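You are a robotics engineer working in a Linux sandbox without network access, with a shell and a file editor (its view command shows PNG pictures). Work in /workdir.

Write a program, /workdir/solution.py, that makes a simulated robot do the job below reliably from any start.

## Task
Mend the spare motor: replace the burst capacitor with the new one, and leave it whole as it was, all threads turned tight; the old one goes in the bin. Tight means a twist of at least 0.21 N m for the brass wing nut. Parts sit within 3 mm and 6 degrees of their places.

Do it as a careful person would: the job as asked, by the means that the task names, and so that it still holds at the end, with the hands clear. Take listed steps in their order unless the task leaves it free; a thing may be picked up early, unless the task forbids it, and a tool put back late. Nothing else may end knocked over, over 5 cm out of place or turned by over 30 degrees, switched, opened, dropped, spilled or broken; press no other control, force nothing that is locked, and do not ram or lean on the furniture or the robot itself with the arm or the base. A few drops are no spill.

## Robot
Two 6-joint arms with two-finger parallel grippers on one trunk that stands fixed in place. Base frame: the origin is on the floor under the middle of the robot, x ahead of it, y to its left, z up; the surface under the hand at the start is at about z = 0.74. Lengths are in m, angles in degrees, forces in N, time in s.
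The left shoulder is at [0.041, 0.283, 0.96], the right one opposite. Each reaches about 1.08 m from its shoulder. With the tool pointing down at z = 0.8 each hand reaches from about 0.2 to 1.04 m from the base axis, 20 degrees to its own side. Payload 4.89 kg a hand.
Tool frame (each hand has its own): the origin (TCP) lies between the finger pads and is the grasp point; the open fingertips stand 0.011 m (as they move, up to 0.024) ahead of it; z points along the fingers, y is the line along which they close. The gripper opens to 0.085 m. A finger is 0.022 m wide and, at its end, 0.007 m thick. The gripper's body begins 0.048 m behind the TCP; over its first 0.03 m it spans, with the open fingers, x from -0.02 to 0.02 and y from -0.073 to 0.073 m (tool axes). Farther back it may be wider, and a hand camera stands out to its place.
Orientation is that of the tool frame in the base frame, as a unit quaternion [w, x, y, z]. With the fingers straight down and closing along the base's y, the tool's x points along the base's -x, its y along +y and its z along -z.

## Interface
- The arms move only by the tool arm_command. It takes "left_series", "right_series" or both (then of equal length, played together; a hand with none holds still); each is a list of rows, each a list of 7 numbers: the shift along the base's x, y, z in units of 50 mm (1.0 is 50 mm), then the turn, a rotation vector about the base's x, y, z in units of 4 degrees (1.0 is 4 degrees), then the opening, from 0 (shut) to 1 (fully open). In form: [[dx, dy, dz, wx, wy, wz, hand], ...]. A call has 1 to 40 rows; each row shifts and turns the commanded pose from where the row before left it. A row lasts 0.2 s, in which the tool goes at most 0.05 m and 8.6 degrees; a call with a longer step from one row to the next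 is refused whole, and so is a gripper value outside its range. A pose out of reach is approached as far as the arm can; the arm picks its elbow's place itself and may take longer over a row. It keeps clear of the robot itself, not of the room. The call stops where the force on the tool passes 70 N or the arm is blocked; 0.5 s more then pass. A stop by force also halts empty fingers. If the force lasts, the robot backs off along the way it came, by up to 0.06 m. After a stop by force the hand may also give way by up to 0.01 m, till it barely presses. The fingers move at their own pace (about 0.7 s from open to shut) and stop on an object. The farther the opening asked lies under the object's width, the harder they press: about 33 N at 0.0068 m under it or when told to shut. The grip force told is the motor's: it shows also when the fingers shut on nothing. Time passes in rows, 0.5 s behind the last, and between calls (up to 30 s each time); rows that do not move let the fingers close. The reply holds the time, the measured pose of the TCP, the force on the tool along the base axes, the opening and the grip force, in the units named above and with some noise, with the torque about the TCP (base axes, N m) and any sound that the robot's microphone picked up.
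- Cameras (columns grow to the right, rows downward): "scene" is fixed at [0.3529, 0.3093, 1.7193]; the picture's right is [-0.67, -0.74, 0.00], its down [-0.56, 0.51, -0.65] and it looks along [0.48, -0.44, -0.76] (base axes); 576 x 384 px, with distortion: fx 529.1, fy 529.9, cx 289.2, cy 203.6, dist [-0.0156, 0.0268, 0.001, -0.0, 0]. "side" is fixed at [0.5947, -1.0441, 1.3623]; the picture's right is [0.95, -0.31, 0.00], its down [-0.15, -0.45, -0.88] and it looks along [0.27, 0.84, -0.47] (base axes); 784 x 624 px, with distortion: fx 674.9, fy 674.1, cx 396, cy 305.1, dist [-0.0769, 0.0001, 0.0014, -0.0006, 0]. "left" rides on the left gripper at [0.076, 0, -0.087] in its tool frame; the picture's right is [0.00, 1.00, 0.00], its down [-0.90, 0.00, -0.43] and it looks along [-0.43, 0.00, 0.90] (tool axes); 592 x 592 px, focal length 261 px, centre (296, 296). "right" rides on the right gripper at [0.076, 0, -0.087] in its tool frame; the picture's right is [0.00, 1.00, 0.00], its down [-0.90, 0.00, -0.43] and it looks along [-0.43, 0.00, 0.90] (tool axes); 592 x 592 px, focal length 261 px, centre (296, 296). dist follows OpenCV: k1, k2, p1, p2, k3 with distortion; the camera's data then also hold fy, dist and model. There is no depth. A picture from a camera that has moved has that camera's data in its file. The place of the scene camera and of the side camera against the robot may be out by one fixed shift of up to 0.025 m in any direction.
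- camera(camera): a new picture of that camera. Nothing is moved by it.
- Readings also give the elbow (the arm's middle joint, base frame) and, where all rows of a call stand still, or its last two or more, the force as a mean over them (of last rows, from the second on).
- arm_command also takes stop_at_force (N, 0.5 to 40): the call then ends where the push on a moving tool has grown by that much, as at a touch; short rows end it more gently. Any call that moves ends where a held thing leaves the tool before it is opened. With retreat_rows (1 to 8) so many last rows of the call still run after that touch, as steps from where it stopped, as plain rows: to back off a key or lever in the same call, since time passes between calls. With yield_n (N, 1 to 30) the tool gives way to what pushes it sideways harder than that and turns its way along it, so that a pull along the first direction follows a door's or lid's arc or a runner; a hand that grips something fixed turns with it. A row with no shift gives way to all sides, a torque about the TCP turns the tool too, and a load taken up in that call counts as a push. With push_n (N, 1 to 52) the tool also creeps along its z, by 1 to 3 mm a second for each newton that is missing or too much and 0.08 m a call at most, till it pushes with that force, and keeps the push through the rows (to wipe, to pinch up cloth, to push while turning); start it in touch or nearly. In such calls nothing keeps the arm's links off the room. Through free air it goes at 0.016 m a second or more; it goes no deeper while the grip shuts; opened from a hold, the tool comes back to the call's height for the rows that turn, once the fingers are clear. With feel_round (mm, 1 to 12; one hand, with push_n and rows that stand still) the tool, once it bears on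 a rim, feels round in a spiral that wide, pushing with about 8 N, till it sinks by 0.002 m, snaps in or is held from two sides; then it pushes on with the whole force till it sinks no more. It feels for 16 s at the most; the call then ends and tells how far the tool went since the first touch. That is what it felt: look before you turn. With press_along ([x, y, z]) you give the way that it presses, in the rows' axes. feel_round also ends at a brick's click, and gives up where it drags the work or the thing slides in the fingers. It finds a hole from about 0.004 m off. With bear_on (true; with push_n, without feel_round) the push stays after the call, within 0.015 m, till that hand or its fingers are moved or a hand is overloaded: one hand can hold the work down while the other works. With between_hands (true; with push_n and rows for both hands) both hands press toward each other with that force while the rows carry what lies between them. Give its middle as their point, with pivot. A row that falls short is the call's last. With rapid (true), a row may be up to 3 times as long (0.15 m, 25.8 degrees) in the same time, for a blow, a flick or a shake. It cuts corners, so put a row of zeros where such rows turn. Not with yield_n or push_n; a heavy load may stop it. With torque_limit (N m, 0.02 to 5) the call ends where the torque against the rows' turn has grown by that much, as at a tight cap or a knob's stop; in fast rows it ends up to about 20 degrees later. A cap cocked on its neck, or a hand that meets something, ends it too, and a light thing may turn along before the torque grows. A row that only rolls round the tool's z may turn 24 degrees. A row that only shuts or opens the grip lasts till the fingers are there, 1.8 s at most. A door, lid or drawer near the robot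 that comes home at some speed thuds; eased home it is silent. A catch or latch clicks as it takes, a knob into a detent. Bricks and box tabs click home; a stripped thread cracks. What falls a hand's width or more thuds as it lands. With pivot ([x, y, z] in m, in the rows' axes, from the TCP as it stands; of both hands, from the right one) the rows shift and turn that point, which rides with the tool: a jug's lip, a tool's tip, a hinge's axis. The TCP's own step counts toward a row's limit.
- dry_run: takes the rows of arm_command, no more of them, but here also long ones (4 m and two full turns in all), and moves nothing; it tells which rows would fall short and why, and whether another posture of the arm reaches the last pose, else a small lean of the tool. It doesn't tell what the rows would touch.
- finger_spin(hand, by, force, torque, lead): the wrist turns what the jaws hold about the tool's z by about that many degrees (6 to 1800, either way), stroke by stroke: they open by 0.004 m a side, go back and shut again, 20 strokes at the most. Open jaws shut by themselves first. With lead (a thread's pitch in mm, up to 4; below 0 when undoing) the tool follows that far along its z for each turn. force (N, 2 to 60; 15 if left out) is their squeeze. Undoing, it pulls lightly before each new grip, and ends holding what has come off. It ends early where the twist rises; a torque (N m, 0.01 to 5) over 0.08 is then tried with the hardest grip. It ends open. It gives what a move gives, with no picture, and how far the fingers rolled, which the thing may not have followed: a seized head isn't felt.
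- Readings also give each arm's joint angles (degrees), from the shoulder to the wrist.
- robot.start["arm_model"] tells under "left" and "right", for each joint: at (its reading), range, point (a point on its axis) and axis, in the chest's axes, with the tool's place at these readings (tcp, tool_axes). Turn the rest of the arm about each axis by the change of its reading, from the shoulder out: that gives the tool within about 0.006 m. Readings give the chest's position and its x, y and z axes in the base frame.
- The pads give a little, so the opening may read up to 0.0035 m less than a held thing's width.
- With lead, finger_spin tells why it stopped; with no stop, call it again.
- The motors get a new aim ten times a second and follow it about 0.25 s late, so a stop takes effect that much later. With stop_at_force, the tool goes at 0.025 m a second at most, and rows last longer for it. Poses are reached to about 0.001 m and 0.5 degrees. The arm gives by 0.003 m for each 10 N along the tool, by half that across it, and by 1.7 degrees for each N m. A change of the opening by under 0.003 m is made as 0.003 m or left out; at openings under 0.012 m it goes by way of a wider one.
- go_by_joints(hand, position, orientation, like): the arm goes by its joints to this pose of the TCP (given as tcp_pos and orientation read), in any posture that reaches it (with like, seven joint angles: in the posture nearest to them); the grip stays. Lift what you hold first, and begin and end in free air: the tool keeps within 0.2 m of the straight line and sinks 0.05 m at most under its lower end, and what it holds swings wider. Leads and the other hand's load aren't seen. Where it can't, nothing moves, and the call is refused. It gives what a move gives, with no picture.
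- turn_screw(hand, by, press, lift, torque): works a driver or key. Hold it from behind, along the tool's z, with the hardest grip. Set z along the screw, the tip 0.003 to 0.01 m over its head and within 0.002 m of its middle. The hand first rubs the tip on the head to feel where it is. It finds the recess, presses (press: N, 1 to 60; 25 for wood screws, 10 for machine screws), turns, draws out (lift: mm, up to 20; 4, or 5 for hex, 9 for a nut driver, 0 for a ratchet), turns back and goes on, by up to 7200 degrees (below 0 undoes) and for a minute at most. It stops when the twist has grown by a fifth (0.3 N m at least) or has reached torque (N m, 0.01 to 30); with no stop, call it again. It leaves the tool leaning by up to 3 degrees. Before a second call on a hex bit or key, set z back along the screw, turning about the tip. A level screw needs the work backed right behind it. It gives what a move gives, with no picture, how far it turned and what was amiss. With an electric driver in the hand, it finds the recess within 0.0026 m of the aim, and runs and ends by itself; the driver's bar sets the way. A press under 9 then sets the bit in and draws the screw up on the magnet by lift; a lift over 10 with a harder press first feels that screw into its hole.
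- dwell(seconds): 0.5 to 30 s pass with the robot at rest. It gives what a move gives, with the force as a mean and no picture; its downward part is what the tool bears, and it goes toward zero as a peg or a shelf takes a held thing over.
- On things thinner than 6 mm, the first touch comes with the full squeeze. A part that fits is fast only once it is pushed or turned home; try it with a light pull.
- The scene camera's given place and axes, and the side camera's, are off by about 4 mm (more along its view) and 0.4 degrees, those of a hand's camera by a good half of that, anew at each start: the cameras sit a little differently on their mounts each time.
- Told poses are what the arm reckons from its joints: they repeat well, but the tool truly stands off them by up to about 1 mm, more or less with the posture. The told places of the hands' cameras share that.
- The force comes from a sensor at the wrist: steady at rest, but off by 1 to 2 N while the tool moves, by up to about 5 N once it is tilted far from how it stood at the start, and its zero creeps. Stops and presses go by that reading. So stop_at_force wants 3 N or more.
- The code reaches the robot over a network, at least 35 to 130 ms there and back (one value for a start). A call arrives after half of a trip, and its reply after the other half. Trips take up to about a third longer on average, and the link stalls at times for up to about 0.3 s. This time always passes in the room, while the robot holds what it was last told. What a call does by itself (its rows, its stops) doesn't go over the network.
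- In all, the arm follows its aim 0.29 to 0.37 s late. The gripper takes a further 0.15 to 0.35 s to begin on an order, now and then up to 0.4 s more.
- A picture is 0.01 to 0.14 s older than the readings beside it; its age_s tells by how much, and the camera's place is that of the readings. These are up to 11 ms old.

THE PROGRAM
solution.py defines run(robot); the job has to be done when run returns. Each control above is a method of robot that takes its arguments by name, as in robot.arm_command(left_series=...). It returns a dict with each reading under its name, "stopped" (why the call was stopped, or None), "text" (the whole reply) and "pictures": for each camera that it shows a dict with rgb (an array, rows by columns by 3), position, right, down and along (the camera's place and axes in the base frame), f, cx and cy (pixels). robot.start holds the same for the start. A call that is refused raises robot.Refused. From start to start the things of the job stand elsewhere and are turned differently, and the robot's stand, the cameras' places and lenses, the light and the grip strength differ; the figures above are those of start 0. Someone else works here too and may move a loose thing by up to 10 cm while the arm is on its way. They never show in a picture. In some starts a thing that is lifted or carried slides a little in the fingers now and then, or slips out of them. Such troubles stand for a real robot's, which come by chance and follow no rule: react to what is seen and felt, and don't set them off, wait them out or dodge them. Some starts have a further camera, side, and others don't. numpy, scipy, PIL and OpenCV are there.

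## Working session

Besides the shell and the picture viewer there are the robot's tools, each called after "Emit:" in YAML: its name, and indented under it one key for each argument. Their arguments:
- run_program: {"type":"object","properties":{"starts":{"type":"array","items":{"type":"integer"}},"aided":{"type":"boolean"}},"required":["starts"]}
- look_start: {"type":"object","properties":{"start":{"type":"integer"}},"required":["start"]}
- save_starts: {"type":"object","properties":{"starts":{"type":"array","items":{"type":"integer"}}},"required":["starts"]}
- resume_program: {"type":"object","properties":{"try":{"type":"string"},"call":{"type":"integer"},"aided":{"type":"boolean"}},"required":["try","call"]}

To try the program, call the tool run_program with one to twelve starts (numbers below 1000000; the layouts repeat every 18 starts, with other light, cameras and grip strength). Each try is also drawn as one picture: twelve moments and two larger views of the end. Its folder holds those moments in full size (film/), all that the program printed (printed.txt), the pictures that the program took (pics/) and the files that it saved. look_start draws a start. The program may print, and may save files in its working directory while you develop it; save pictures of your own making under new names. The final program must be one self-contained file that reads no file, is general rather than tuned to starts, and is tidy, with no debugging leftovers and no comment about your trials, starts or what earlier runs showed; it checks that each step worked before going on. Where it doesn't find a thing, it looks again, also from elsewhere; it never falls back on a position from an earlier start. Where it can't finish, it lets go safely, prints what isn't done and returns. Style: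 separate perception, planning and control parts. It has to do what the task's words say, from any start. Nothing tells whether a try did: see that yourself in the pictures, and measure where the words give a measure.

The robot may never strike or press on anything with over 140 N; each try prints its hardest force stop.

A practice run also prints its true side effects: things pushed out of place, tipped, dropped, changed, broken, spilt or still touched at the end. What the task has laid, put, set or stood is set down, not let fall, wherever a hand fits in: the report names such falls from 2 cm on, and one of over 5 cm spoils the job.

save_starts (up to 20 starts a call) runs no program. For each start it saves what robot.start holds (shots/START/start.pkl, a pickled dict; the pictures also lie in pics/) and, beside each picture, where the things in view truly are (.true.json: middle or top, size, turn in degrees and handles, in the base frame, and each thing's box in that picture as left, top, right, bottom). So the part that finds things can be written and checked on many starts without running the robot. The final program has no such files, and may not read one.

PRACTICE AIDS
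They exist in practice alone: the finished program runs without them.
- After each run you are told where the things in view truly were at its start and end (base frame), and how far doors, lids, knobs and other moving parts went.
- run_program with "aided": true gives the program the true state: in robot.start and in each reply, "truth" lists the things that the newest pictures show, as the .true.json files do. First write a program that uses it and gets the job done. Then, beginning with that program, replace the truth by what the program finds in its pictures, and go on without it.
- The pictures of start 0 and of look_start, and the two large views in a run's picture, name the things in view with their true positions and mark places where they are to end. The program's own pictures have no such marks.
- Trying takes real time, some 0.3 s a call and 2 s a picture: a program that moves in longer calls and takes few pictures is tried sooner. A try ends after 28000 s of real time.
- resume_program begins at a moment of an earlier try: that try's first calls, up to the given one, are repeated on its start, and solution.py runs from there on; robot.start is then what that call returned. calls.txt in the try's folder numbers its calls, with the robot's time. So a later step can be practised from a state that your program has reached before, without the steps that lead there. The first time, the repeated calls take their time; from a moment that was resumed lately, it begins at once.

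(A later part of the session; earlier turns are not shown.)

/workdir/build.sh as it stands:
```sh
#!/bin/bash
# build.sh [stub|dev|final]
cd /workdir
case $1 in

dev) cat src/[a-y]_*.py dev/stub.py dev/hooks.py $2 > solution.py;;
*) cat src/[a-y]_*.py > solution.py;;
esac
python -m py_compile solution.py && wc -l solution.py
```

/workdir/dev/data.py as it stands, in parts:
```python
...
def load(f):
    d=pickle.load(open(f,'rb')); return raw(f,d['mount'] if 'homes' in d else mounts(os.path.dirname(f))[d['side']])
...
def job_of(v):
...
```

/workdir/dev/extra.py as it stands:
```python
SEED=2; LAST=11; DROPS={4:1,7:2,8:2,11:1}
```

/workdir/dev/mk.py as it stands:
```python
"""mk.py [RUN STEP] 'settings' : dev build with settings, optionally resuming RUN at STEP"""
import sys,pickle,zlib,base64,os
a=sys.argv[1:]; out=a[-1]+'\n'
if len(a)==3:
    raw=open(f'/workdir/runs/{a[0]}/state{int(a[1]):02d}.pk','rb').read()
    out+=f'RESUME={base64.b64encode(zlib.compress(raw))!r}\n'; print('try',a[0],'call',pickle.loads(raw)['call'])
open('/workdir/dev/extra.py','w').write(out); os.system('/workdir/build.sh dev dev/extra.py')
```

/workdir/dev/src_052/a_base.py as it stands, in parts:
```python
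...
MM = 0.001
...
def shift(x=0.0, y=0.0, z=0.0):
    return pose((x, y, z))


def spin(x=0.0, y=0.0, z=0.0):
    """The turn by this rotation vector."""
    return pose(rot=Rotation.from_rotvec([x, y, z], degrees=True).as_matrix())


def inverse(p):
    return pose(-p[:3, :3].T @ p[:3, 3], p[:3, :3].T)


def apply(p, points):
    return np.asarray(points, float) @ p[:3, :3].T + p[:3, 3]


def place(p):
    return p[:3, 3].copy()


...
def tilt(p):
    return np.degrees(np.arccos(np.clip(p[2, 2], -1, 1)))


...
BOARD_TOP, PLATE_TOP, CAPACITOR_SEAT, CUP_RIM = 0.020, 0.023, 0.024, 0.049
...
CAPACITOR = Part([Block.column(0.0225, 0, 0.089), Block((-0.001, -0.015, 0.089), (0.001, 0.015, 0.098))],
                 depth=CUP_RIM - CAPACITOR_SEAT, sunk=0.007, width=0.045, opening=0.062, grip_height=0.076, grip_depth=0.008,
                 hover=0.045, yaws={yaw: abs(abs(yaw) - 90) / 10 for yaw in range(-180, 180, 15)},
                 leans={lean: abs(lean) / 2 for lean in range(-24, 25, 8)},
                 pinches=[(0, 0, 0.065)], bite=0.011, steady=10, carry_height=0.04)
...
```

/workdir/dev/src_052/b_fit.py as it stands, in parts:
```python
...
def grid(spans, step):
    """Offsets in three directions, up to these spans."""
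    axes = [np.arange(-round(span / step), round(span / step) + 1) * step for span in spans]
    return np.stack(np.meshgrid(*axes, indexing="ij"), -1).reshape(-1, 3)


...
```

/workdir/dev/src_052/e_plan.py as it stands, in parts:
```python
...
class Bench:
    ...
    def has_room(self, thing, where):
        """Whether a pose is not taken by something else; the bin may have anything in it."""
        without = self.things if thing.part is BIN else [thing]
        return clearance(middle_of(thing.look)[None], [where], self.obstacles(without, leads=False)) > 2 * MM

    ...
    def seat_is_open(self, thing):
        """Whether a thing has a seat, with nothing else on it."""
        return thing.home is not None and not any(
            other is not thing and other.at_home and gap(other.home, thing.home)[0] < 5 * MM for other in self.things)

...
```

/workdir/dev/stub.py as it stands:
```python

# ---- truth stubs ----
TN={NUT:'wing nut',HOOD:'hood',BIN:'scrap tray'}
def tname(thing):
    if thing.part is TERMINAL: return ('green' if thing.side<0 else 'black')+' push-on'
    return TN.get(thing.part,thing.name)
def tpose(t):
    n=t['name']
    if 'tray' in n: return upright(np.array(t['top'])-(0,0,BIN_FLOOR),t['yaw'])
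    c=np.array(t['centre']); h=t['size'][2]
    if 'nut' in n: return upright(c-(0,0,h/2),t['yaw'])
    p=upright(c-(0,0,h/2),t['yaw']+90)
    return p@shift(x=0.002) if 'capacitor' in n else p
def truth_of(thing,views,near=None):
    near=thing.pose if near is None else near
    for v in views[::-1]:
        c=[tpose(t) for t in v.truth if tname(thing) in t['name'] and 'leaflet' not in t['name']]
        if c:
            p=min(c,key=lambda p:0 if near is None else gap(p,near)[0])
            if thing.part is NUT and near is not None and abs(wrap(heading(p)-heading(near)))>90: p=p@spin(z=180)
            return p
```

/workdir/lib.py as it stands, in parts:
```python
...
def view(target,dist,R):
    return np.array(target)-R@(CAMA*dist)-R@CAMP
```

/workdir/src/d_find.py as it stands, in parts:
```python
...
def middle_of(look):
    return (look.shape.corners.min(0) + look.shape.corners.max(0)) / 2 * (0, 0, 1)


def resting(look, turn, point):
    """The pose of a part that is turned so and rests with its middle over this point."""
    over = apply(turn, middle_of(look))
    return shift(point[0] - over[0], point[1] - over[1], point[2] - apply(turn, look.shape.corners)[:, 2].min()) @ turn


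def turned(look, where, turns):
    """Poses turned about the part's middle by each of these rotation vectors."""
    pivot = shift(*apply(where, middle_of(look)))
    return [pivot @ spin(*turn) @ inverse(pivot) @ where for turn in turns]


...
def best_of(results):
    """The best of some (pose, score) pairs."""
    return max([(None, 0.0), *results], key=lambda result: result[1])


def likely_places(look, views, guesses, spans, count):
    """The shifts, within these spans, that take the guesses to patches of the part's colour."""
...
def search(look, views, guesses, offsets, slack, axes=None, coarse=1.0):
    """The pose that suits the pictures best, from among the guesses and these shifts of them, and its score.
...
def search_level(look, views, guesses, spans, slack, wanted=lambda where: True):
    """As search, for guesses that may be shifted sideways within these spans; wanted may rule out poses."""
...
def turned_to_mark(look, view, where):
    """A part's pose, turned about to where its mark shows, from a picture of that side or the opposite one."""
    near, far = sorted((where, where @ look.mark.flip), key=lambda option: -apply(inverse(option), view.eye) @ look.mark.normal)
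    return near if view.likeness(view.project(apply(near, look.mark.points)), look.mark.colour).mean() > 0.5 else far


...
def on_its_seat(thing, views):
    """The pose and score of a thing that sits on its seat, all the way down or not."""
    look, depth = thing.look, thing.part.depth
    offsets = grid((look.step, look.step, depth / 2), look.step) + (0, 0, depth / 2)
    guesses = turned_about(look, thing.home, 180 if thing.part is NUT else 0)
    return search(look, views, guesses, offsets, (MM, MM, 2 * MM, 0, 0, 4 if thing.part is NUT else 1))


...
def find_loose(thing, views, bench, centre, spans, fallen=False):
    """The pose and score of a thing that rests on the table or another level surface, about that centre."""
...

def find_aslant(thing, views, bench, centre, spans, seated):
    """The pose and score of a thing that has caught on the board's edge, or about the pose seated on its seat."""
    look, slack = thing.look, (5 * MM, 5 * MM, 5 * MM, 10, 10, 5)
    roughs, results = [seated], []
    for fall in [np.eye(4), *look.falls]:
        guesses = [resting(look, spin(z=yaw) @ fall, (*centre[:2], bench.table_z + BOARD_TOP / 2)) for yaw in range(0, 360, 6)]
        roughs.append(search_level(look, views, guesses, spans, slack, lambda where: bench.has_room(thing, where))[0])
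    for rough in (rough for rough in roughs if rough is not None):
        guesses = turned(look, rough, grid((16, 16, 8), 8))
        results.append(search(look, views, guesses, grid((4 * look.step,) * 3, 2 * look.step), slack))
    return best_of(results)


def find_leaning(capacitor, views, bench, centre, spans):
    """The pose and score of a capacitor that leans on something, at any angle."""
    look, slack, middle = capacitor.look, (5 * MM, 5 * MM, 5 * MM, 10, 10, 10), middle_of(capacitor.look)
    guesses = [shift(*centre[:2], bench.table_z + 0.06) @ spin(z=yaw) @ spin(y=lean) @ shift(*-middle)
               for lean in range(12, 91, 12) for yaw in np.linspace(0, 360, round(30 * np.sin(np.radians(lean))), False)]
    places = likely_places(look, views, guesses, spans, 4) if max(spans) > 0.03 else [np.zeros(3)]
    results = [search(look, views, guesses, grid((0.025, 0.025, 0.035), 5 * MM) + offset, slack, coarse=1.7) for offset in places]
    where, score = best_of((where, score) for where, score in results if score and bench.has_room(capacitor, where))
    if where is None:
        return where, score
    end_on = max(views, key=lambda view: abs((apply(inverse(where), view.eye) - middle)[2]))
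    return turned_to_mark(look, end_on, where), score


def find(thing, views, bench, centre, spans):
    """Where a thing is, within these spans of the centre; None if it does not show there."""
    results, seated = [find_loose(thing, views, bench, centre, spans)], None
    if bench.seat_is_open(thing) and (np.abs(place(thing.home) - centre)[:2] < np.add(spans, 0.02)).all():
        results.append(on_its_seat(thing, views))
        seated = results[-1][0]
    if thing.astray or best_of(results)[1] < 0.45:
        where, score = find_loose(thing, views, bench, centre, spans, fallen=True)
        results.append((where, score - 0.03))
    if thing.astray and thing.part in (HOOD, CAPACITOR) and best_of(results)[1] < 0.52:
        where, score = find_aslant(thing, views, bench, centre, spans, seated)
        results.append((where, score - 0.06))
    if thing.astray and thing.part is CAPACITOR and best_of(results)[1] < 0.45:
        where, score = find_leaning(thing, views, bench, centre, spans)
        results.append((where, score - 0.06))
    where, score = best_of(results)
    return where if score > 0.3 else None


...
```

```bash
cd /workdir && cat > dev/t46.py <<'E'
import os; os.environ['OMP_NUM_THREADS']='1'; os.environ['OPENBLAS_NUM_THREADS']='1'
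exec(open('/workdir/dev/data.py').read()); cv2.setNumThreads(1)
from multiprocessing import Pool
cases=pickle.load(open('/workdir/dev/cases.pk','rb'))
def one(c):
    f,g,name,centre,tl,dist=c; vs=[load(f),load(g)]; j=job_of(vs[0]); th=j.thing; th.astray=True; B=j.bench
    top=apply(th.pose,middle_of(th.look))+(0,0,0.4*th.part.blocks[0].high[2]); sp=0.015 if dist<0.02 else 0.13; S=(sp,sp)
    R={'up':find_loose(th,vs,B,top,S)}; seated=None
    if B.seat_is_open(th) and (np.abs(place(th.home)-top)[:2]<np.add(S,0.02)).all(): R['seat']=on_its_seat(th,vs); seated=R['seat'][0]
    R['fall']=find_loose(th,vs,B,top,S,True); R['asl']=find_aslant(th,vs,B,top,S,seated)
    if th.part is CAPACITOR: R['lean']=find_leaning(th,vs,B,top,S)
    out=''
    for k,(w,s) in R.items():
        if w is None: continue
        err=np.linalg.norm(apply(w,(0,0,0.033 if 'hood' in name else 0.049))-centre)*1000
        ok=err<14 and min(abs(tilt(w)-tl),abs(180-tilt(w)-tl) if 'cap' in name else 99)<10
        out+=f" {k}{'+' if ok else '-'}{s:.2f}/{tilt(w):.0f}"
    return f"{f[14:-4][:17]} {name[:3]} t{tl} {'wide' if sp>0.1 else 'near'}{out}"
if __name__=='__main__':
    with Pool(2) as p: R=p.map(one,cases,1)
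    open('/tmp/t46.txt','w').write('\n'.join(R))
E
(time python dev/t46.py) > /tmp/t46.log 2>&1; cat /tmp/t46.log; sort -k2,2 -k3,3 /tmp/t46.txt | cut -c5-
```

```text
real	9m17.033s
user	17m54.105s
sys	0m1.385s
start4/v039_l bur t53 wide up-0.21/0 fall-0.30/87 asl-0.37/100 lean+0.47/54
start4/v041_l bur t53 near up-0.20/1 fall-0.27/90 asl+0.44/119 lean+0.33/57
start0/v046_l bur t56 wide up-0.25/2 fall-0.34/101 asl-0.43/109 lean+0.44/61
start0/v048_l bur t56 near up-0.22/0 fall-0.28/94 asl-0.40/71 lean-0.40/69
start232/v046 bur t71 wide up-0.35/1 seat-0.27/0 fall-0.48/81 asl+0.60/70 lean-0.37/94
start232/v050 bur t71 near up-0.13/1 fall-0.38/84 asl+0.54/68 lean+0.49/75
start5/v040_l bur t84 wide up-0.26/3 fall+0.63/85 asl+0.68/83 lean+0.67/84
start5/v042_l bur t84 near up-0.20/1 fall+0.59/95 asl+0.67/84 lean+0.67/84
start9/v037_r bur t90 wide up-0.16/2 seat-0.15/0 fall+0.44/89 asl+0.44/85 lean+0.44/94
start9/v039_r bur t90 near up-0.14/3 fall+0.53/89 asl+0.54/89 lean+0.52/88
start234/v050 bur t90 wide up-0.25/1 fall+0.61/92 asl+0.61/91 lean+0.59/90
start234/v052 bur t90 near up-0.20/2 fall+0.56/89 asl+0.58/89 lean+0.54/89
start235/v047 bur t90 wide up-0.25/2 fall+0.47/90 asl+0.47/90 lean+0.47/89
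start235/v049 bur t90 near up-0.17/1 fall+0.48/90 asl+0.55/89 lean+0.47/92
start0/v034_r hoo t130 wide up-0.27/3 seat-0.04/0 fall-0.33/130 asl+0.56/128
start0/v036_r hoo t130 near up-0.32/10 fall+0.43/131 asl+0.58/130
start1/v056_r hoo t133 wide up-0.32/5 fall+0.44/132 asl+0.51/133
start1/v066_r hoo t133 near up-0.42/0 fall+0.45/133 asl+0.51/133
start2/v005_r hoo t133 wide up-0.44/0 fall+0.56/131 asl-0.49/13
start2/v007_r hoo t133 near up-0.45/3 fall+0.56/134 asl+0.57/134
start2/v001_r hoo t133 wide up-0.45/13 seat-0.10/0 fall+0.66/132 asl+0.66/132
start2/v003_r hoo t133 near up-0.51/1 fall+0.66/132 asl+0.66/132
start2/v033_r hoo t133 near up-0.45/6 fall+0.53/134 asl+0.53/134
start4/v029_l hoo t133 wide up-0.33/2 fall+0.34/131 asl-0.35/146
start4/v031_l hoo t133 near up-0.40/1 fall+0.53/133 asl+0.53/133
start230/v027 hoo t133 wide up-0.35/5 seat-0.05/0 fall+0.49/132 asl-0.38/16
start230/v029 hoo t133 near up-0.39/4 fall+0.53/133 asl+0.54/133
start234/v033 hoo t133 near up-0.41/7 fall+0.63/133 asl+0.63/133
start1/v029_r hoo t142 wide up-0.22/7 fall-0.46/126 asl+0.56/143
start1/v031_r hoo t142 near up-0.47/7 fall+0.39/134 asl+0.52/143
start229/v027 hoo t157 wide up-0.40/5 fall+0.38/163 asl+0.58/157
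start229/v029 hoo t157 near up-0.47/3 fall+0.49/166 asl-0.53/171
start5/v029_r hoo t163 wide up-0.23/6 fall+0.59/163 asl+0.59/163
start5/v031_r hoo t163 near up-0.48/2 fall+0.67/163 asl+0.67/163
start235/v027 hoo t4 near up+0.81/3 fall-0.42/172 asl+0.82/4
start2/v015_r hoo t82 wide up-0.18/7 seat-0.11/0 fall-0.20/92 asl+0.46/82
start2/v005_r hoo t90 near up-0.15/7 fall+0.50/90 asl+0.58/91
start2/v007_r hoo t90 near up-0.17/5 fall+0.45/90 asl+0.45/90
start6/v040_r hoo t90 wide up-0.17/4 fall+0.40/90 asl-0.35/21
start6/v042_r hoo t90 near up-0.17/3 fall+0.50/90 asl+0.61/91
start234/v097 hoo t90 near up-0.10/6 fall+0.57/90 asl+0.57/90
start0/v057_r new t114 wide up-0.31/4 seat-0.28/0 fall-0.33/88 asl-0.39/88 lean-0.37/155
start0/v076_r new t114 near up-0.24/2 fall-0.37/100 asl+0.68/115 lean+0.50/116
start236/v105 new t14 near up-0.25/1 seat-0.17/0 asl-0.35/15 lean+0.48/15
start236/v064 new t22 near up-0.17/2 seat-0.15/0 asl-0.28/9 lean+0.38/23
start230/v078 new t56 wide up-0.28/3 seat-0.15/0 fall-0.26/86 asl-0.35/9 lean+0.36/52
start237/v063 new t57 wide up-0.31/1 seat-0.15/0 fall-0.28/84 asl-0.36/1 lean+0.45/57
start237/v068 new t57 near up-0.33/1 seat-0.11/0 fall-0.26/85 asl-0.36/1 lean+0.46/57
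start213/v043 new t90 wide up-0.19/1 fall+0.57/91 asl+0.57/91 lean+0.55/91
start213/v045 new t90 near up-0.15/1 fall+0.62/89 asl+0.62/89 lean+0.62/91
start2/v053_r new t90 wide up-0.24/1 fall-0.19/89 asl-0.39/91 lean-0.31/71
start4/v057_r new t90 wide up-0.15/0 seat-0.14/0 fall+0.58/90 asl+0.58/90 lean+0.56/89
start4/v059_r new t90 near up-0.15/1 fall+0.61/90 asl+0.61/90 lean+0.59/90
start228/v080 new t90 near up-0.11/2 fall+0.52/89 asl+0.63/90 lean+0.54/89
start234/v063 new t90 wide up-0.20/1 seat-0.19/0 fall+0.48/88 asl+0.50/86 lean+0.50/94
start234/v065 new t90 near up-0.14/1 fall+0.59/90 asl+0.59/90 lean+0.58/90
```

```bash
cd /workdir && python - <<'E'
s=open('src/d_find.py').read()
a=s.index('def find_aslant('); b=s.index('def find(thing')
s=s[:a]+'''def find_leaning(capacitor, views, bench, centre, spans):
    """The pose and score of a capacitor that leans on something, at any angle."""
    look, slack = capacitor.look, (5 * MM, 5 * MM, 5 * MM, 10, 10, 10)
    guesses = [shift(*centre[:2], bench.table_z + 0.06) @ spin(z=yaw) @ spin(y=lean) @ shift(*-middle_of(look))
               for lean in range(12, 91, 12) for yaw in np.linspace(0, 360, round(30 * np.sin(np.radians(lean))), False)]
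    places = likely_places(look, views, guesses, spans, 4) if max(spans) > 0.03 else [np.zeros(3)]
    results = [search(look, views, guesses, grid((0.025, 0.025, 0.035), 5 * MM) + offset, slack, coarse=1.7) for offset in places]
    return best_of((where, score) for where, score in results if score and bench.has_room(capacitor, where))


def find_aslant(thing, views, bench, centre, spans, seated):
    """The pose and score of a thing that has caught on the board's edge, or about the pose seated on its seat."""
    look, slack = thing.look, (5 * MM, 5 * MM, 5 * MM, 10, 10, 5)
    results = [find_leaning(thing, views, bench, centre, spans)] if thing.part is CAPACITOR else []
    roughs = [seated, best_of(results)[0]]
    for fall in [np.eye(4), *look.falls]:
        guesses = [resting(look, spin(z=yaw) @ fall, (*centre[:2], bench.table_z + BOARD_TOP / 2)) for yaw in range(0, 360, 6)]
        roughs.append(search_level(look, views, guesses, spans, slack, lambda where: bench.has_room(thing, where))[0])
    for rough in (rough for rough in roughs if rough is not None):
        guesses = turned(look, rough, grid((16, 16, 8), 8))
        results.append(search(look, views, guesses, grid((4 * look.step,) * 3, 2 * look.step), slack))
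    where, score = best_of(results)
    if thing.part is CAPACITOR and where is not None and tilt(where) > 30:
        end_on = max(views, key=lambda view: abs((apply(inverse(where), view.eye) - middle_of(look))[2]))
        where = turned_to_mark(look, end_on, where)
    return where, score


'''+s[b:]
s=s.replace('''        results.append((where, score - 0.06))
    if thing.astray and thing.part is CAPACITOR and best_of(results)[1] < 0.45:
        where, score = find_leaning(thing, views, bench, centre, spans)
        results.append((where, score - 0.06))
''','''        results.append((where, score - 0.03))
''')
open('src/d_find.py','w').write(s)
E
time timeout 570 python dev/t43.py bur new
```

```text
BAD 050_start0/v057_r new c tilt 114 sp 0.13 -> (42, 92) [(0.31, 4), (0.28, 0), (0.3, 88), (0.36, 92)] 25s
BAD 050_start2/v053_r new c tilt 90 sp 0.13 -> (78, 91) [(0.24, 1), (0.16, 89), (0.36, 91)] 23s
27 29
real	2m35.804s
user	4m53.448s
sys	0m0.758s
```

```bash
cd /workdir && python dev/mk.py 'SEED=3; LAST=11; DROPS={4:1,7:1,8:2,11:1}' && cat dev/lg.sh
```

```text
2239 solution.py
#!/bin/bash
# lg.sh RUN PATTERN N : short log from the first match on
awk "/$2/{f=1} f" /workdir/runs/$1/log.txt | grep -v "travel p=\|run_down\|tighten p=\|unscrew" | sed -E 's/ e=\[[^]]*\]//; s/Mz=[-0-9.]+ //; s/the force on the tool changed.*/TOUCH/; s/(fit_nut|make_ready|move_aside)>//g' | cut -c1-${4:-190} | head -${3:-40}
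```

Emit:
run_program:
  starts: [238,239,240,241,242,243]
  aided: true

```text
start 238: the program ran to its end; ended at 1525 s after 519 calls; force stops 0; side effects: start hood on the floor; picture: runs/053_start238/film.png
truly, at the start (base frame, m): new capacitor middle [0.8, -0.256, 0.789], turned -29.0 degrees; green terminal hood middle [0.755, -0.05, 0.881], turned -90.0 degrees; brass wing nut middle [0.755, 0.006, 0.9], turned -90.0 degrees; brass wing nut middle [0.755, -0.106, 0.9], turned -90.0 degrees; burst capacitor middle [0.753, -0.05, 0.813], turned -90.0 degrees; scrap tray top [0.838, 0.278, 0.744], turned -89.0 degrees; green motor lead middle [0.81, -0.105, 0.829]
truly, at the end (base frame, m): new capacitor middle [0.753, -0.051, 0.813], turned -91.0 degrees; green terminal hood middle [0.338, 0.426, 0.03], turned -24.0 degrees; black push-on terminal middle [0.755, -0.038, 0.866], turned -91.0 degrees; green push-on terminal middle [0.755, -0.062, 0.866], turned -91.0 degrees; brass wing nut middle [0.632, 0.058, 0.749], turned 0.0 degrees; brass wing nut middle [0.633, -0.157, 0.749], turned 180.0 degrees; burst capacitor middle [0.848, 0.287, 0.793], turned -90.0 degrees; scrap tray top [0.838, 0.278, 0.744], turned -89.0 degrees
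  drop hood [-109. -250.   23.]
  trouble: the hood slipped out of the fingers 430
  drop burst capacitor [-22.   0.  67.]
  drop new capacitor [   0. -199.   61.]
  trouble: the new capacitor slipped out of the fingers 629
  drop new capacitor [-66.  -0.  67.]
  trouble: the new capacitor slipped out of the fingers 746
  drop hood [-45.   0. 181.]
  trouble: the hood slipped out of the fingers 1045
  trouble: the hood is not to be seen 1201
  trouble: no hand can get at the hood 1445
  trouble: no hand can get at the hood 1467
  trouble: no hand can get at the hood 1490
  trouble: no hand can get at the hood 1512
Stopped because no hand can get at the hood. Not done: put the hood back.

start 239: the program ran to its end; ended at 1207 s after 476 calls; force stops 0; side effects: none; picture: runs/053_start239/film.png
truly, at the start (base frame, m): new capacitor middle [0.866, -0.262, 0.789], turned -113.0 degrees; green terminal hood middle [0.805, 0.0, 0.881], turned -90.0 degrees; brass wing nut middle [0.805, 0.056, 0.9], turned -90.0 degrees; brass wing nut middle [0.805, -0.056, 0.9], turned -90.0 degrees; burst capacitor middle [0.803, 0.0, 0.813], turned -90.0 degrees; scrap tray top [0.937, 0.271, 0.744], turned -113.0 degrees
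truly, at the end (base frame, m): new capacitor middle [0.803, 0.0, 0.813], turned -91.0 degrees; green terminal hood middle [0.806, 0.0, 0.881], turned -90.0 degrees; black push-on terminal middle [0.805, 0.012, 0.866], turned -90.0 degrees; green push-on terminal middle [0.805, -0.012, 0.866], turned -90.0 degrees; brass wing nut middle [0.683, 0.109, 0.749], turned 1.0 degrees; brass wing nut middle [0.682, -0.107, 0.749], turned 180.0 degrees; burst capacitor middle [0.927, 0.285, 0.793], turned -90.0 degrees; scrap tray top [0.937, 0.271, 0.744], turned -113.0 degrees
  drop hood [-111. -250.   23.]
  trouble: the hood slipped out of the fingers 425
  drop burst capacitor [-99.  23.  43.]
  trouble: the burst capacitor slipped out of the fingers 540
  trouble: the burst capacitor slipped out of the fingers 604
  drop new capacitor [-89.  -0.  43.]
  trouble: the new capacitor slipped out of the fingers 788
  drop new capacitor [-90.  -1.  19.]
  trouble: the new capacitor slipped out of the fingers 843
  drop hood [-102. -252.   20.]
  trouble: the hood slipped out of the fingers 1145

start 240: the program ran to its end; ended at 1858 s after 523 calls; force stops 0; side effects: start hood on the floor; picture: runs/053_start240/film.png
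truly, at the start (base frame, m): new capacitor middle [0.616, -0.158, 0.789], turned 143.0 degrees; green terminal hood middle [0.755, -0.05, 0.881], turned -90.0 degrees; brass wing nut middle [0.755, 0.006, 0.9], turned -90.0 degrees; brass wing nut middle [0.755, -0.106, 0.9], turned -90.0 degrees; burst capacitor middle [0.753, -0.05, 0.813], turned -90.0 degrees; scrap tray top [0.744, 0.282, 0.744], turned -57.0 degrees
truly, at the end (base frame, m): new capacitor middle [0.753, -0.05, 0.813], turned -89.0 degrees; green terminal hood middle [0.319, -0.032, 0.032], turned 142.0 degrees; black push-on terminal middle [0.755, -0.038, 0.866], turned -88.0 degrees; green push-on terminal middle [0.755, -0.062, 0.866], turned -87.0 degrees; brass wing nut middle [0.632, 0.058, 0.749], turned -1.0 degrees; brass wing nut middle [0.752, -0.278, 0.749], turned 180.0 degrees; burst capacitor middle [0.744, 0.281, 0.793], turned -90.0 degrees; scrap tray top [0.744, 0.282, 0.744], turned -57.0 degrees; bin middle [0.744, 0.282, 0.765], turned -57.0 degrees
  drop hood [-110. -265.   56.]
  trouble: the hood slipped out of the fingers 456
  drop burst capacitor [-100.    0.   42.]
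  trouble: the burst capacitor slipped out of the fingers 575
  drop new capacitor [-0.  0. 67.]
  trouble: the new capacitor slipped out of the fingers 734
  drop hood [-77.   0. 176.]
  trouble: the hood slipped out of the fingers 884
  trouble: the hood is not where it was 1070
  trouble: the hood is not to be seen 1264
  trouble: the hood is not to be seen 1595
  trouble: the hood is not to be seen 1787
  trouble: no hand can get at the hood 1846
Stopped because no hand can get at the hood. Not done: put the hood back.

start 241: the program ran to its end; ended at 2089 s after 445 calls; force stops 0; side effects: none; picture: runs/053_start241/film.png
truly, at the start (base frame, m): new capacitor middle [0.725, -0.314, 0.789], turned -18.0 degrees; green terminal hood middle [0.805, -0.1, 0.881], turned -90.0 degrees; brass wing nut middle [0.805, -0.044, 0.9], turned -90.0 degrees; brass wing nut middle [0.805, -0.156, 0.9], turned -90.0 degrees; burst capacitor middle [0.803, -0.1, 0.813], turned -90.0 degrees; scrap tray top [0.815, 0.179, 0.744], turned -100.0 degrees; green motor lead middle [0.86, -0.155, 0.829]
truly, at the end (base frame, m): new capacitor middle [0.725, -0.314, 0.789], turned -18.0 degrees; green terminal hood middle [0.823, -0.181, 0.841], turned -89.0 degrees; black push-on terminal middle [0.805, -0.088, 0.866], turned -90.0 degrees; green push-on terminal middle [0.805, -0.112, 0.866], turned -90.0 degrees; brass wing nut middle [0.683, 0.008, 0.749], turned -180.0 degrees; brass wing nut middle [0.67, -0.159, 0.749], turned 180.0 degrees; burst capacitor middle [0.803, -0.1, 0.813], turned -90.0 degrees; scrap tray top [0.815, 0.179, 0.744], turned -100.0 degrees
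  drop hood [  3. -24. 181.]
  trouble: the hood slipped out of the fingers 434
  trouble: the hood does not show clearly 678
  trouble: the hood does not show clearly 861
  trouble: the hood does not show clearly 1238
  trouble: the hood does not show clearly 1518
  trouble: the hood is not to be seen 2049
Stopped because the hood is not to be seen. Not done: take off the hood; pull the right terminal; pull the left terminal; put the burst capacitor in the bin; seat the new capacitor; push on the right terminal; push on the left terminal; put the hood back.

start 242: the program ran to its end; ended at 1072 s after 430 calls; force stops 0; side effects: none; picture: runs/053_start242/film.png
truly, at the start (base frame, m): new capacitor middle [0.662, -0.042, 0.789], turned -46.0 degrees; green terminal hood middle [0.755, -0.1, 0.881], turned -90.0 degrees; brass wing nut middle [0.755, -0.044, 0.9], turned -90.0 degrees; brass wing nut middle [0.755, -0.156, 0.9], turned -90.0 degrees; burst capacitor middle [0.753, -0.1, 0.813], turned -90.0 degrees; scrap tray top [0.841, 0.245, 0.744], turned -112.0 degrees; green motor lead middle [0.81, -0.155, 0.829]; black motor lead middle [0.81, -0.046, 0.829]; bin middle [0.841, 0.245, 0.765], turned -112.0 degrees
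truly, at the end (base frame, m): new capacitor middle [0.753, -0.1, 0.813], turned -90.0 degrees; green terminal hood middle [0.756, -0.101, 0.881], turned -90.0 degrees; black push-on terminal middle [0.755, -0.088, 0.866], turned -90.0 degrees; green push-on terminal middle [0.755, -0.112, 0.866], turned -90.0 degrees; brass wing nut middle [0.657, 0.091, 0.749], turned 180.0 degrees; brass wing nut middle [0.581, -0.172, 0.745], turned -148.0 degrees; burst capacitor middle [0.841, 0.243, 0.793], turned -91.0 degrees; scrap tray top [0.841, 0.245, 0.744], turned -112.0 degrees
  trouble: the right wing nut slipped out of the fingers 246
  drop hood [-102.  -38.  114.]
  trouble: the hood slipped out of the fingers 448
  drop burst capacitor [-139.  189.   42.]
  trouble: the burst capacitor slipped out of the fingers 612
  drop new capacitor [-101.   20.   43.]
  trouble: the new capacitor slipped out of the fingers 760
  drop new capacitor [-100.   20.   43.]
  trouble: the new capacitor slipped out of the fingers 804
  drop hood [-105. -137.   32.]
  trouble: the hood slipped out of the fingers 1000

start 243: the program ran to its end; ended at 2258 s after 658 calls; force stops 0; side effects: start hood on the floor; picture: runs/053_start243/film.png
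truly, at the start (base frame, m): new capacitor middle [0.728, -0.283, 0.789], turned 179.0 degrees; green terminal hood middle [0.755, -0.05, 0.881], turned -90.0 degrees; brass wing nut middle [0.755, 0.006, 0.9], turned -90.0 degrees; brass wing nut middle [0.755, -0.106, 0.9], turned -90.0 degrees; burst capacitor middle [0.753, -0.05, 0.813], turned -90.0 degrees; scrap tray top [0.864, 0.227, 0.744], turned -113.0 degrees; green motor lead middle [0.81, -0.105, 0.829]
truly, at the end (base frame, m): new capacitor middle [0.753, -0.05, 0.813], turned -91.0 degrees; green terminal hood middle [0.339, -0.073, 0.032], turned -19.0 degrees; black push-on terminal middle [0.755, -0.038, 0.866], turned -92.0 degrees; green push-on terminal middle [0.755, -0.062, 0.866], turned -93.0 degrees; brass wing nut middle [0.606, 0.06, 0.749], turned 63.0 degrees; brass wing nut middle [0.633, -0.159, 0.749], turned -180.0 degrees; burst capacitor middle [0.863, 0.226, 0.793], turned -91.0 degrees; scrap tray top [0.864, 0.227, 0.744], turned -113.0 degrees
  drop hood [-108.  187.   37.]
  trouble: the hood slipped out of the fingers 449
  drop burst capacitor [-100.  106.   61.]
  trouble: the burst capacitor slipped out of the fingers 585
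  drop new capacitor [-100.  -80.   43.]
  trouble: the new capacitor slipped out of the fingers 940
  drop new capacitor [-44.  -0.  66.]
  trouble: the new capacitor slipped out of the fingers 988
  drop hood [-22.  -0. 181.]
  trouble: the hood slipped out of the fingers 1297
  trouble: the hood is not to be seen 1459
  trouble: the hood is not to be seen 1648
  trouble: the hood is not to be seen 1836
  trouble: the hood is not to be seen 2028
  trouble: the hood is not to be seen 2219
Stopped because the hood is not to be seen. Not done: put the hood back.
```

```bash
cd /workdir && cat dev/slips.py | head -30; python dev/slips.py 2>&1 | tail -30; python dev/mk.py 'SEED=0'
```

```text
import glob,re,sys,os
n=0;tot=0
for f in sorted(glob.glob('/workdir/runs/*/log.txt')):
    L=open(f).read().split('\n'); run=f.split('/')[-2]
    if int(run[:3])<int(sys.argv[1]): continue
    if not any(l.startswith('STEP 0') for l in L): continue
    tot+=1; step=None
    for i,l in enumerate(L):
        if l.startswith('STEP'): step=l.split()[1]
        if 'TROUBLE' in l and ('slipped' in l or 'left the tool' in l):
            if any('DROP' in x for x in L[i-3:i]): continue
            p=[x for x in L[i-3:i] if ' p=[' in x][-1]
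            m=re.search(r'^(\d+) \w (\S+) p=\[([^]]*)\]',p); h=re.search(r'h=([-0-9.]+)',p)
            later=[x for x in L[i+1:] if x.startswith('STEP')]
            same=sum(1 for x in later if x.split()[1]==step)
            print(run,step,l[14:32],m.group(2)[-28:],m.group(3),h and h.group(1),'retries',same,'next' if any(x.split()[1]!=step for x in later) else 'END'); n+=1
print(n,tot)
Traceback (most recent call last):
  File "/workdir/dev/slips.py", line 5, in <module>
    if int(run[:3])<int(sys.argv[1]): continue
                        ~~~~~~~~^^^
IndexError: list index out of range
2239 solution.py
```

View /workdir/runs/053_start241/film.png

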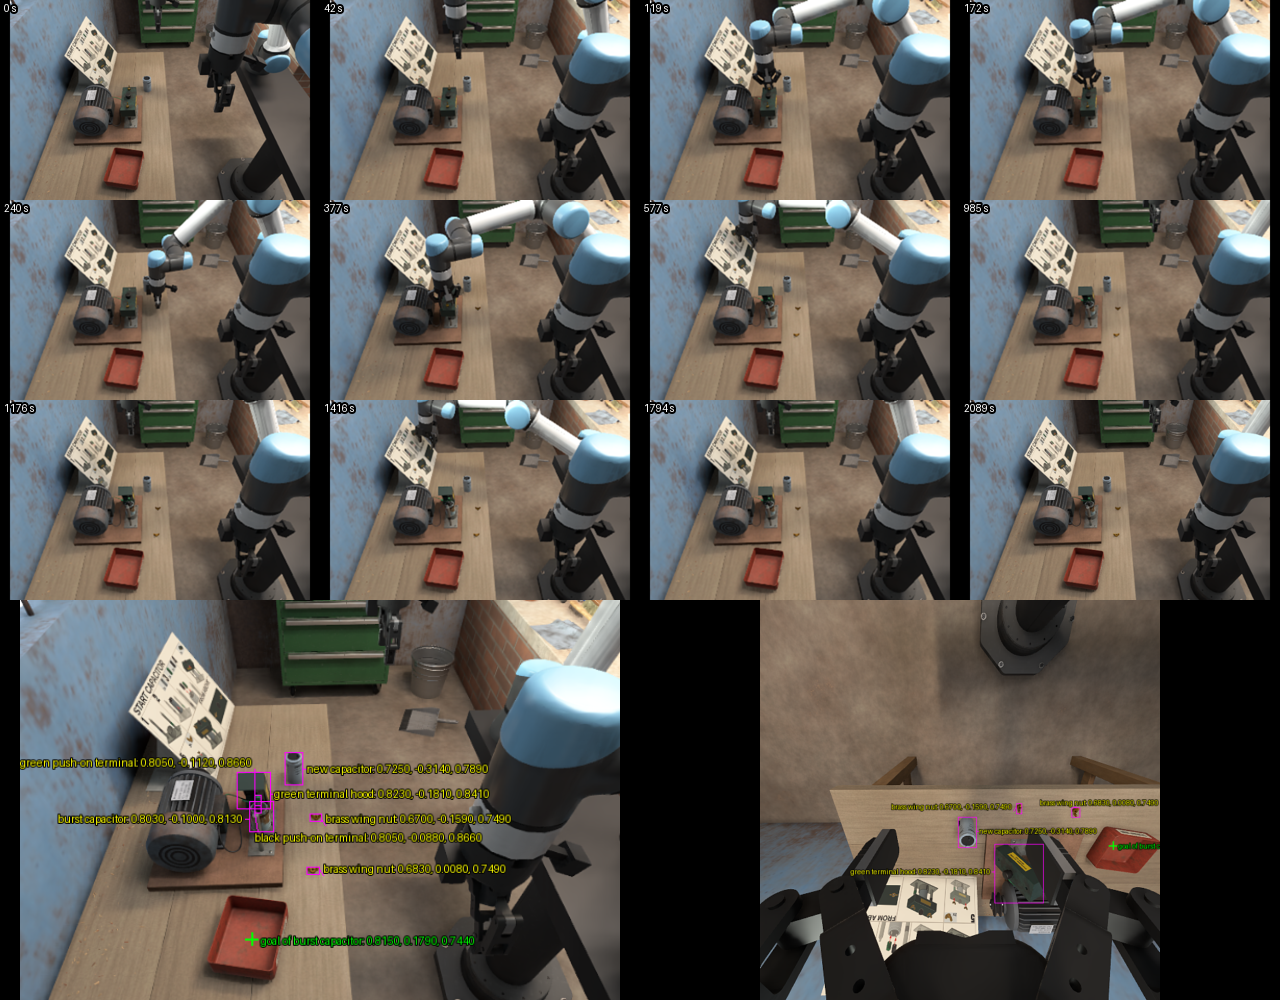

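```bash
cd /workdir && python dev/slips.py 20 2>&1 | tail -34 | cut -c1-150
```

```text
041_start8 2 right wing nut sli ut>park>set_down>bring>creep  634.1 -208.   782.1 -134.9 retries 1 next
041_start9 3 left wing nut slip remove_nut>lift 753.8   5.5 946.  28.7 retries 1 next
042_start10 2 right wing nut sli t>park>set_down>bring>travel  693.5 -155.6  909.7 -6.9 retries 1 next
045_start200 7 left hand was stop scrap_old>lift 755.   -0.7 880.4 30.9 retries 0 END
047_start204 2 right wing nut sli t>park>set_down>bring>travel  751.9 -278.8  823.6 -93.2 retries 1 next
047_start204 7 burst capacitor sl scrap_old>bring>travel 639.1 -10.9 911.5 63.8 retries 5 END
047_start205 13 left wing nut slip fit_nut>insert>bring>travel 754.4 -22.4 961.9 44.4 retries 5 next
047_start206 8 new capacitor slip seat_new>insert>bring>travel 648.7 -63.3 907.7 58.9 retries 1 next
047_start207 11 hood slipped out o fit_hood>insert>bring>travel 644.7 214.1 971.1 50.6 retries 1 next
047_start210 8 new capacitor slip seat_new>insert>bring>travel  840.2 -395.4  906.1 57.4 retries 1 next
047_start213 3 left wing nut slip t>park>set_down>bring>travel 732.8  58.  925.7 8.3 retries 1 next
047_start213 8 new capacitor slip seat_new>insert>bring>travel  838.2 -249.5  906.1 58.1 retries 1 next
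047_start214 3 left wing nut slip t>park>set_down>bring>travel 683.2 107.8 798.2 -119.5 retries 1 next
047_start214 11 hood slipped out o fit_hood>insert>bring>travel 694.9 263.3 966.4 45.7 retries 1 next
050_start0 2 right wing nut sli f>park>set_down>bring>travel  741.8 -160.9  821.3 -104.5 retries 1 next
050_start2 2 right wing nut sli t>park>set_down>bring>travel  633.8 -108.8  933.2 14.3 retries 1 next
050_start6 2 right wing nut sli f>park>set_down>bring>travel  754.7 -238.2  944.3 37.4 retries 1 next
050_start6 8 new capacitor slip seat_new>insert>bring>travel  617.7 -154.7  906.3 58.2 retries 0 END
052_start232 7 burst capacitor sl scrap_old>bring>creep 808.1 155.1 865.9 12.5 retries 1 next
052_start234 8 new capacitor slip seat_new>insert>bring>travel 835.6 -99.  887.3 37.9 retries 2 next
052_start237 8 new capacitor slip seat_new>insert>lower  755.5 -149.6  860.  -2.8 retries 5 END
053_start239 7 burst capacitor sl scrap_old>bring>travel 704.4  71.6 866.8 18.8 retries 1 next
053_start239 8 new capacitor slip seat_new>insert>bring>travel 805.    0.5 886.3 38.5 retries 1 next
053_start242 2 right wing nut sli t>park>set_down>bring>travel  632.9 -209.2  819.1 -98.6 retries 1 next
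24 58
```

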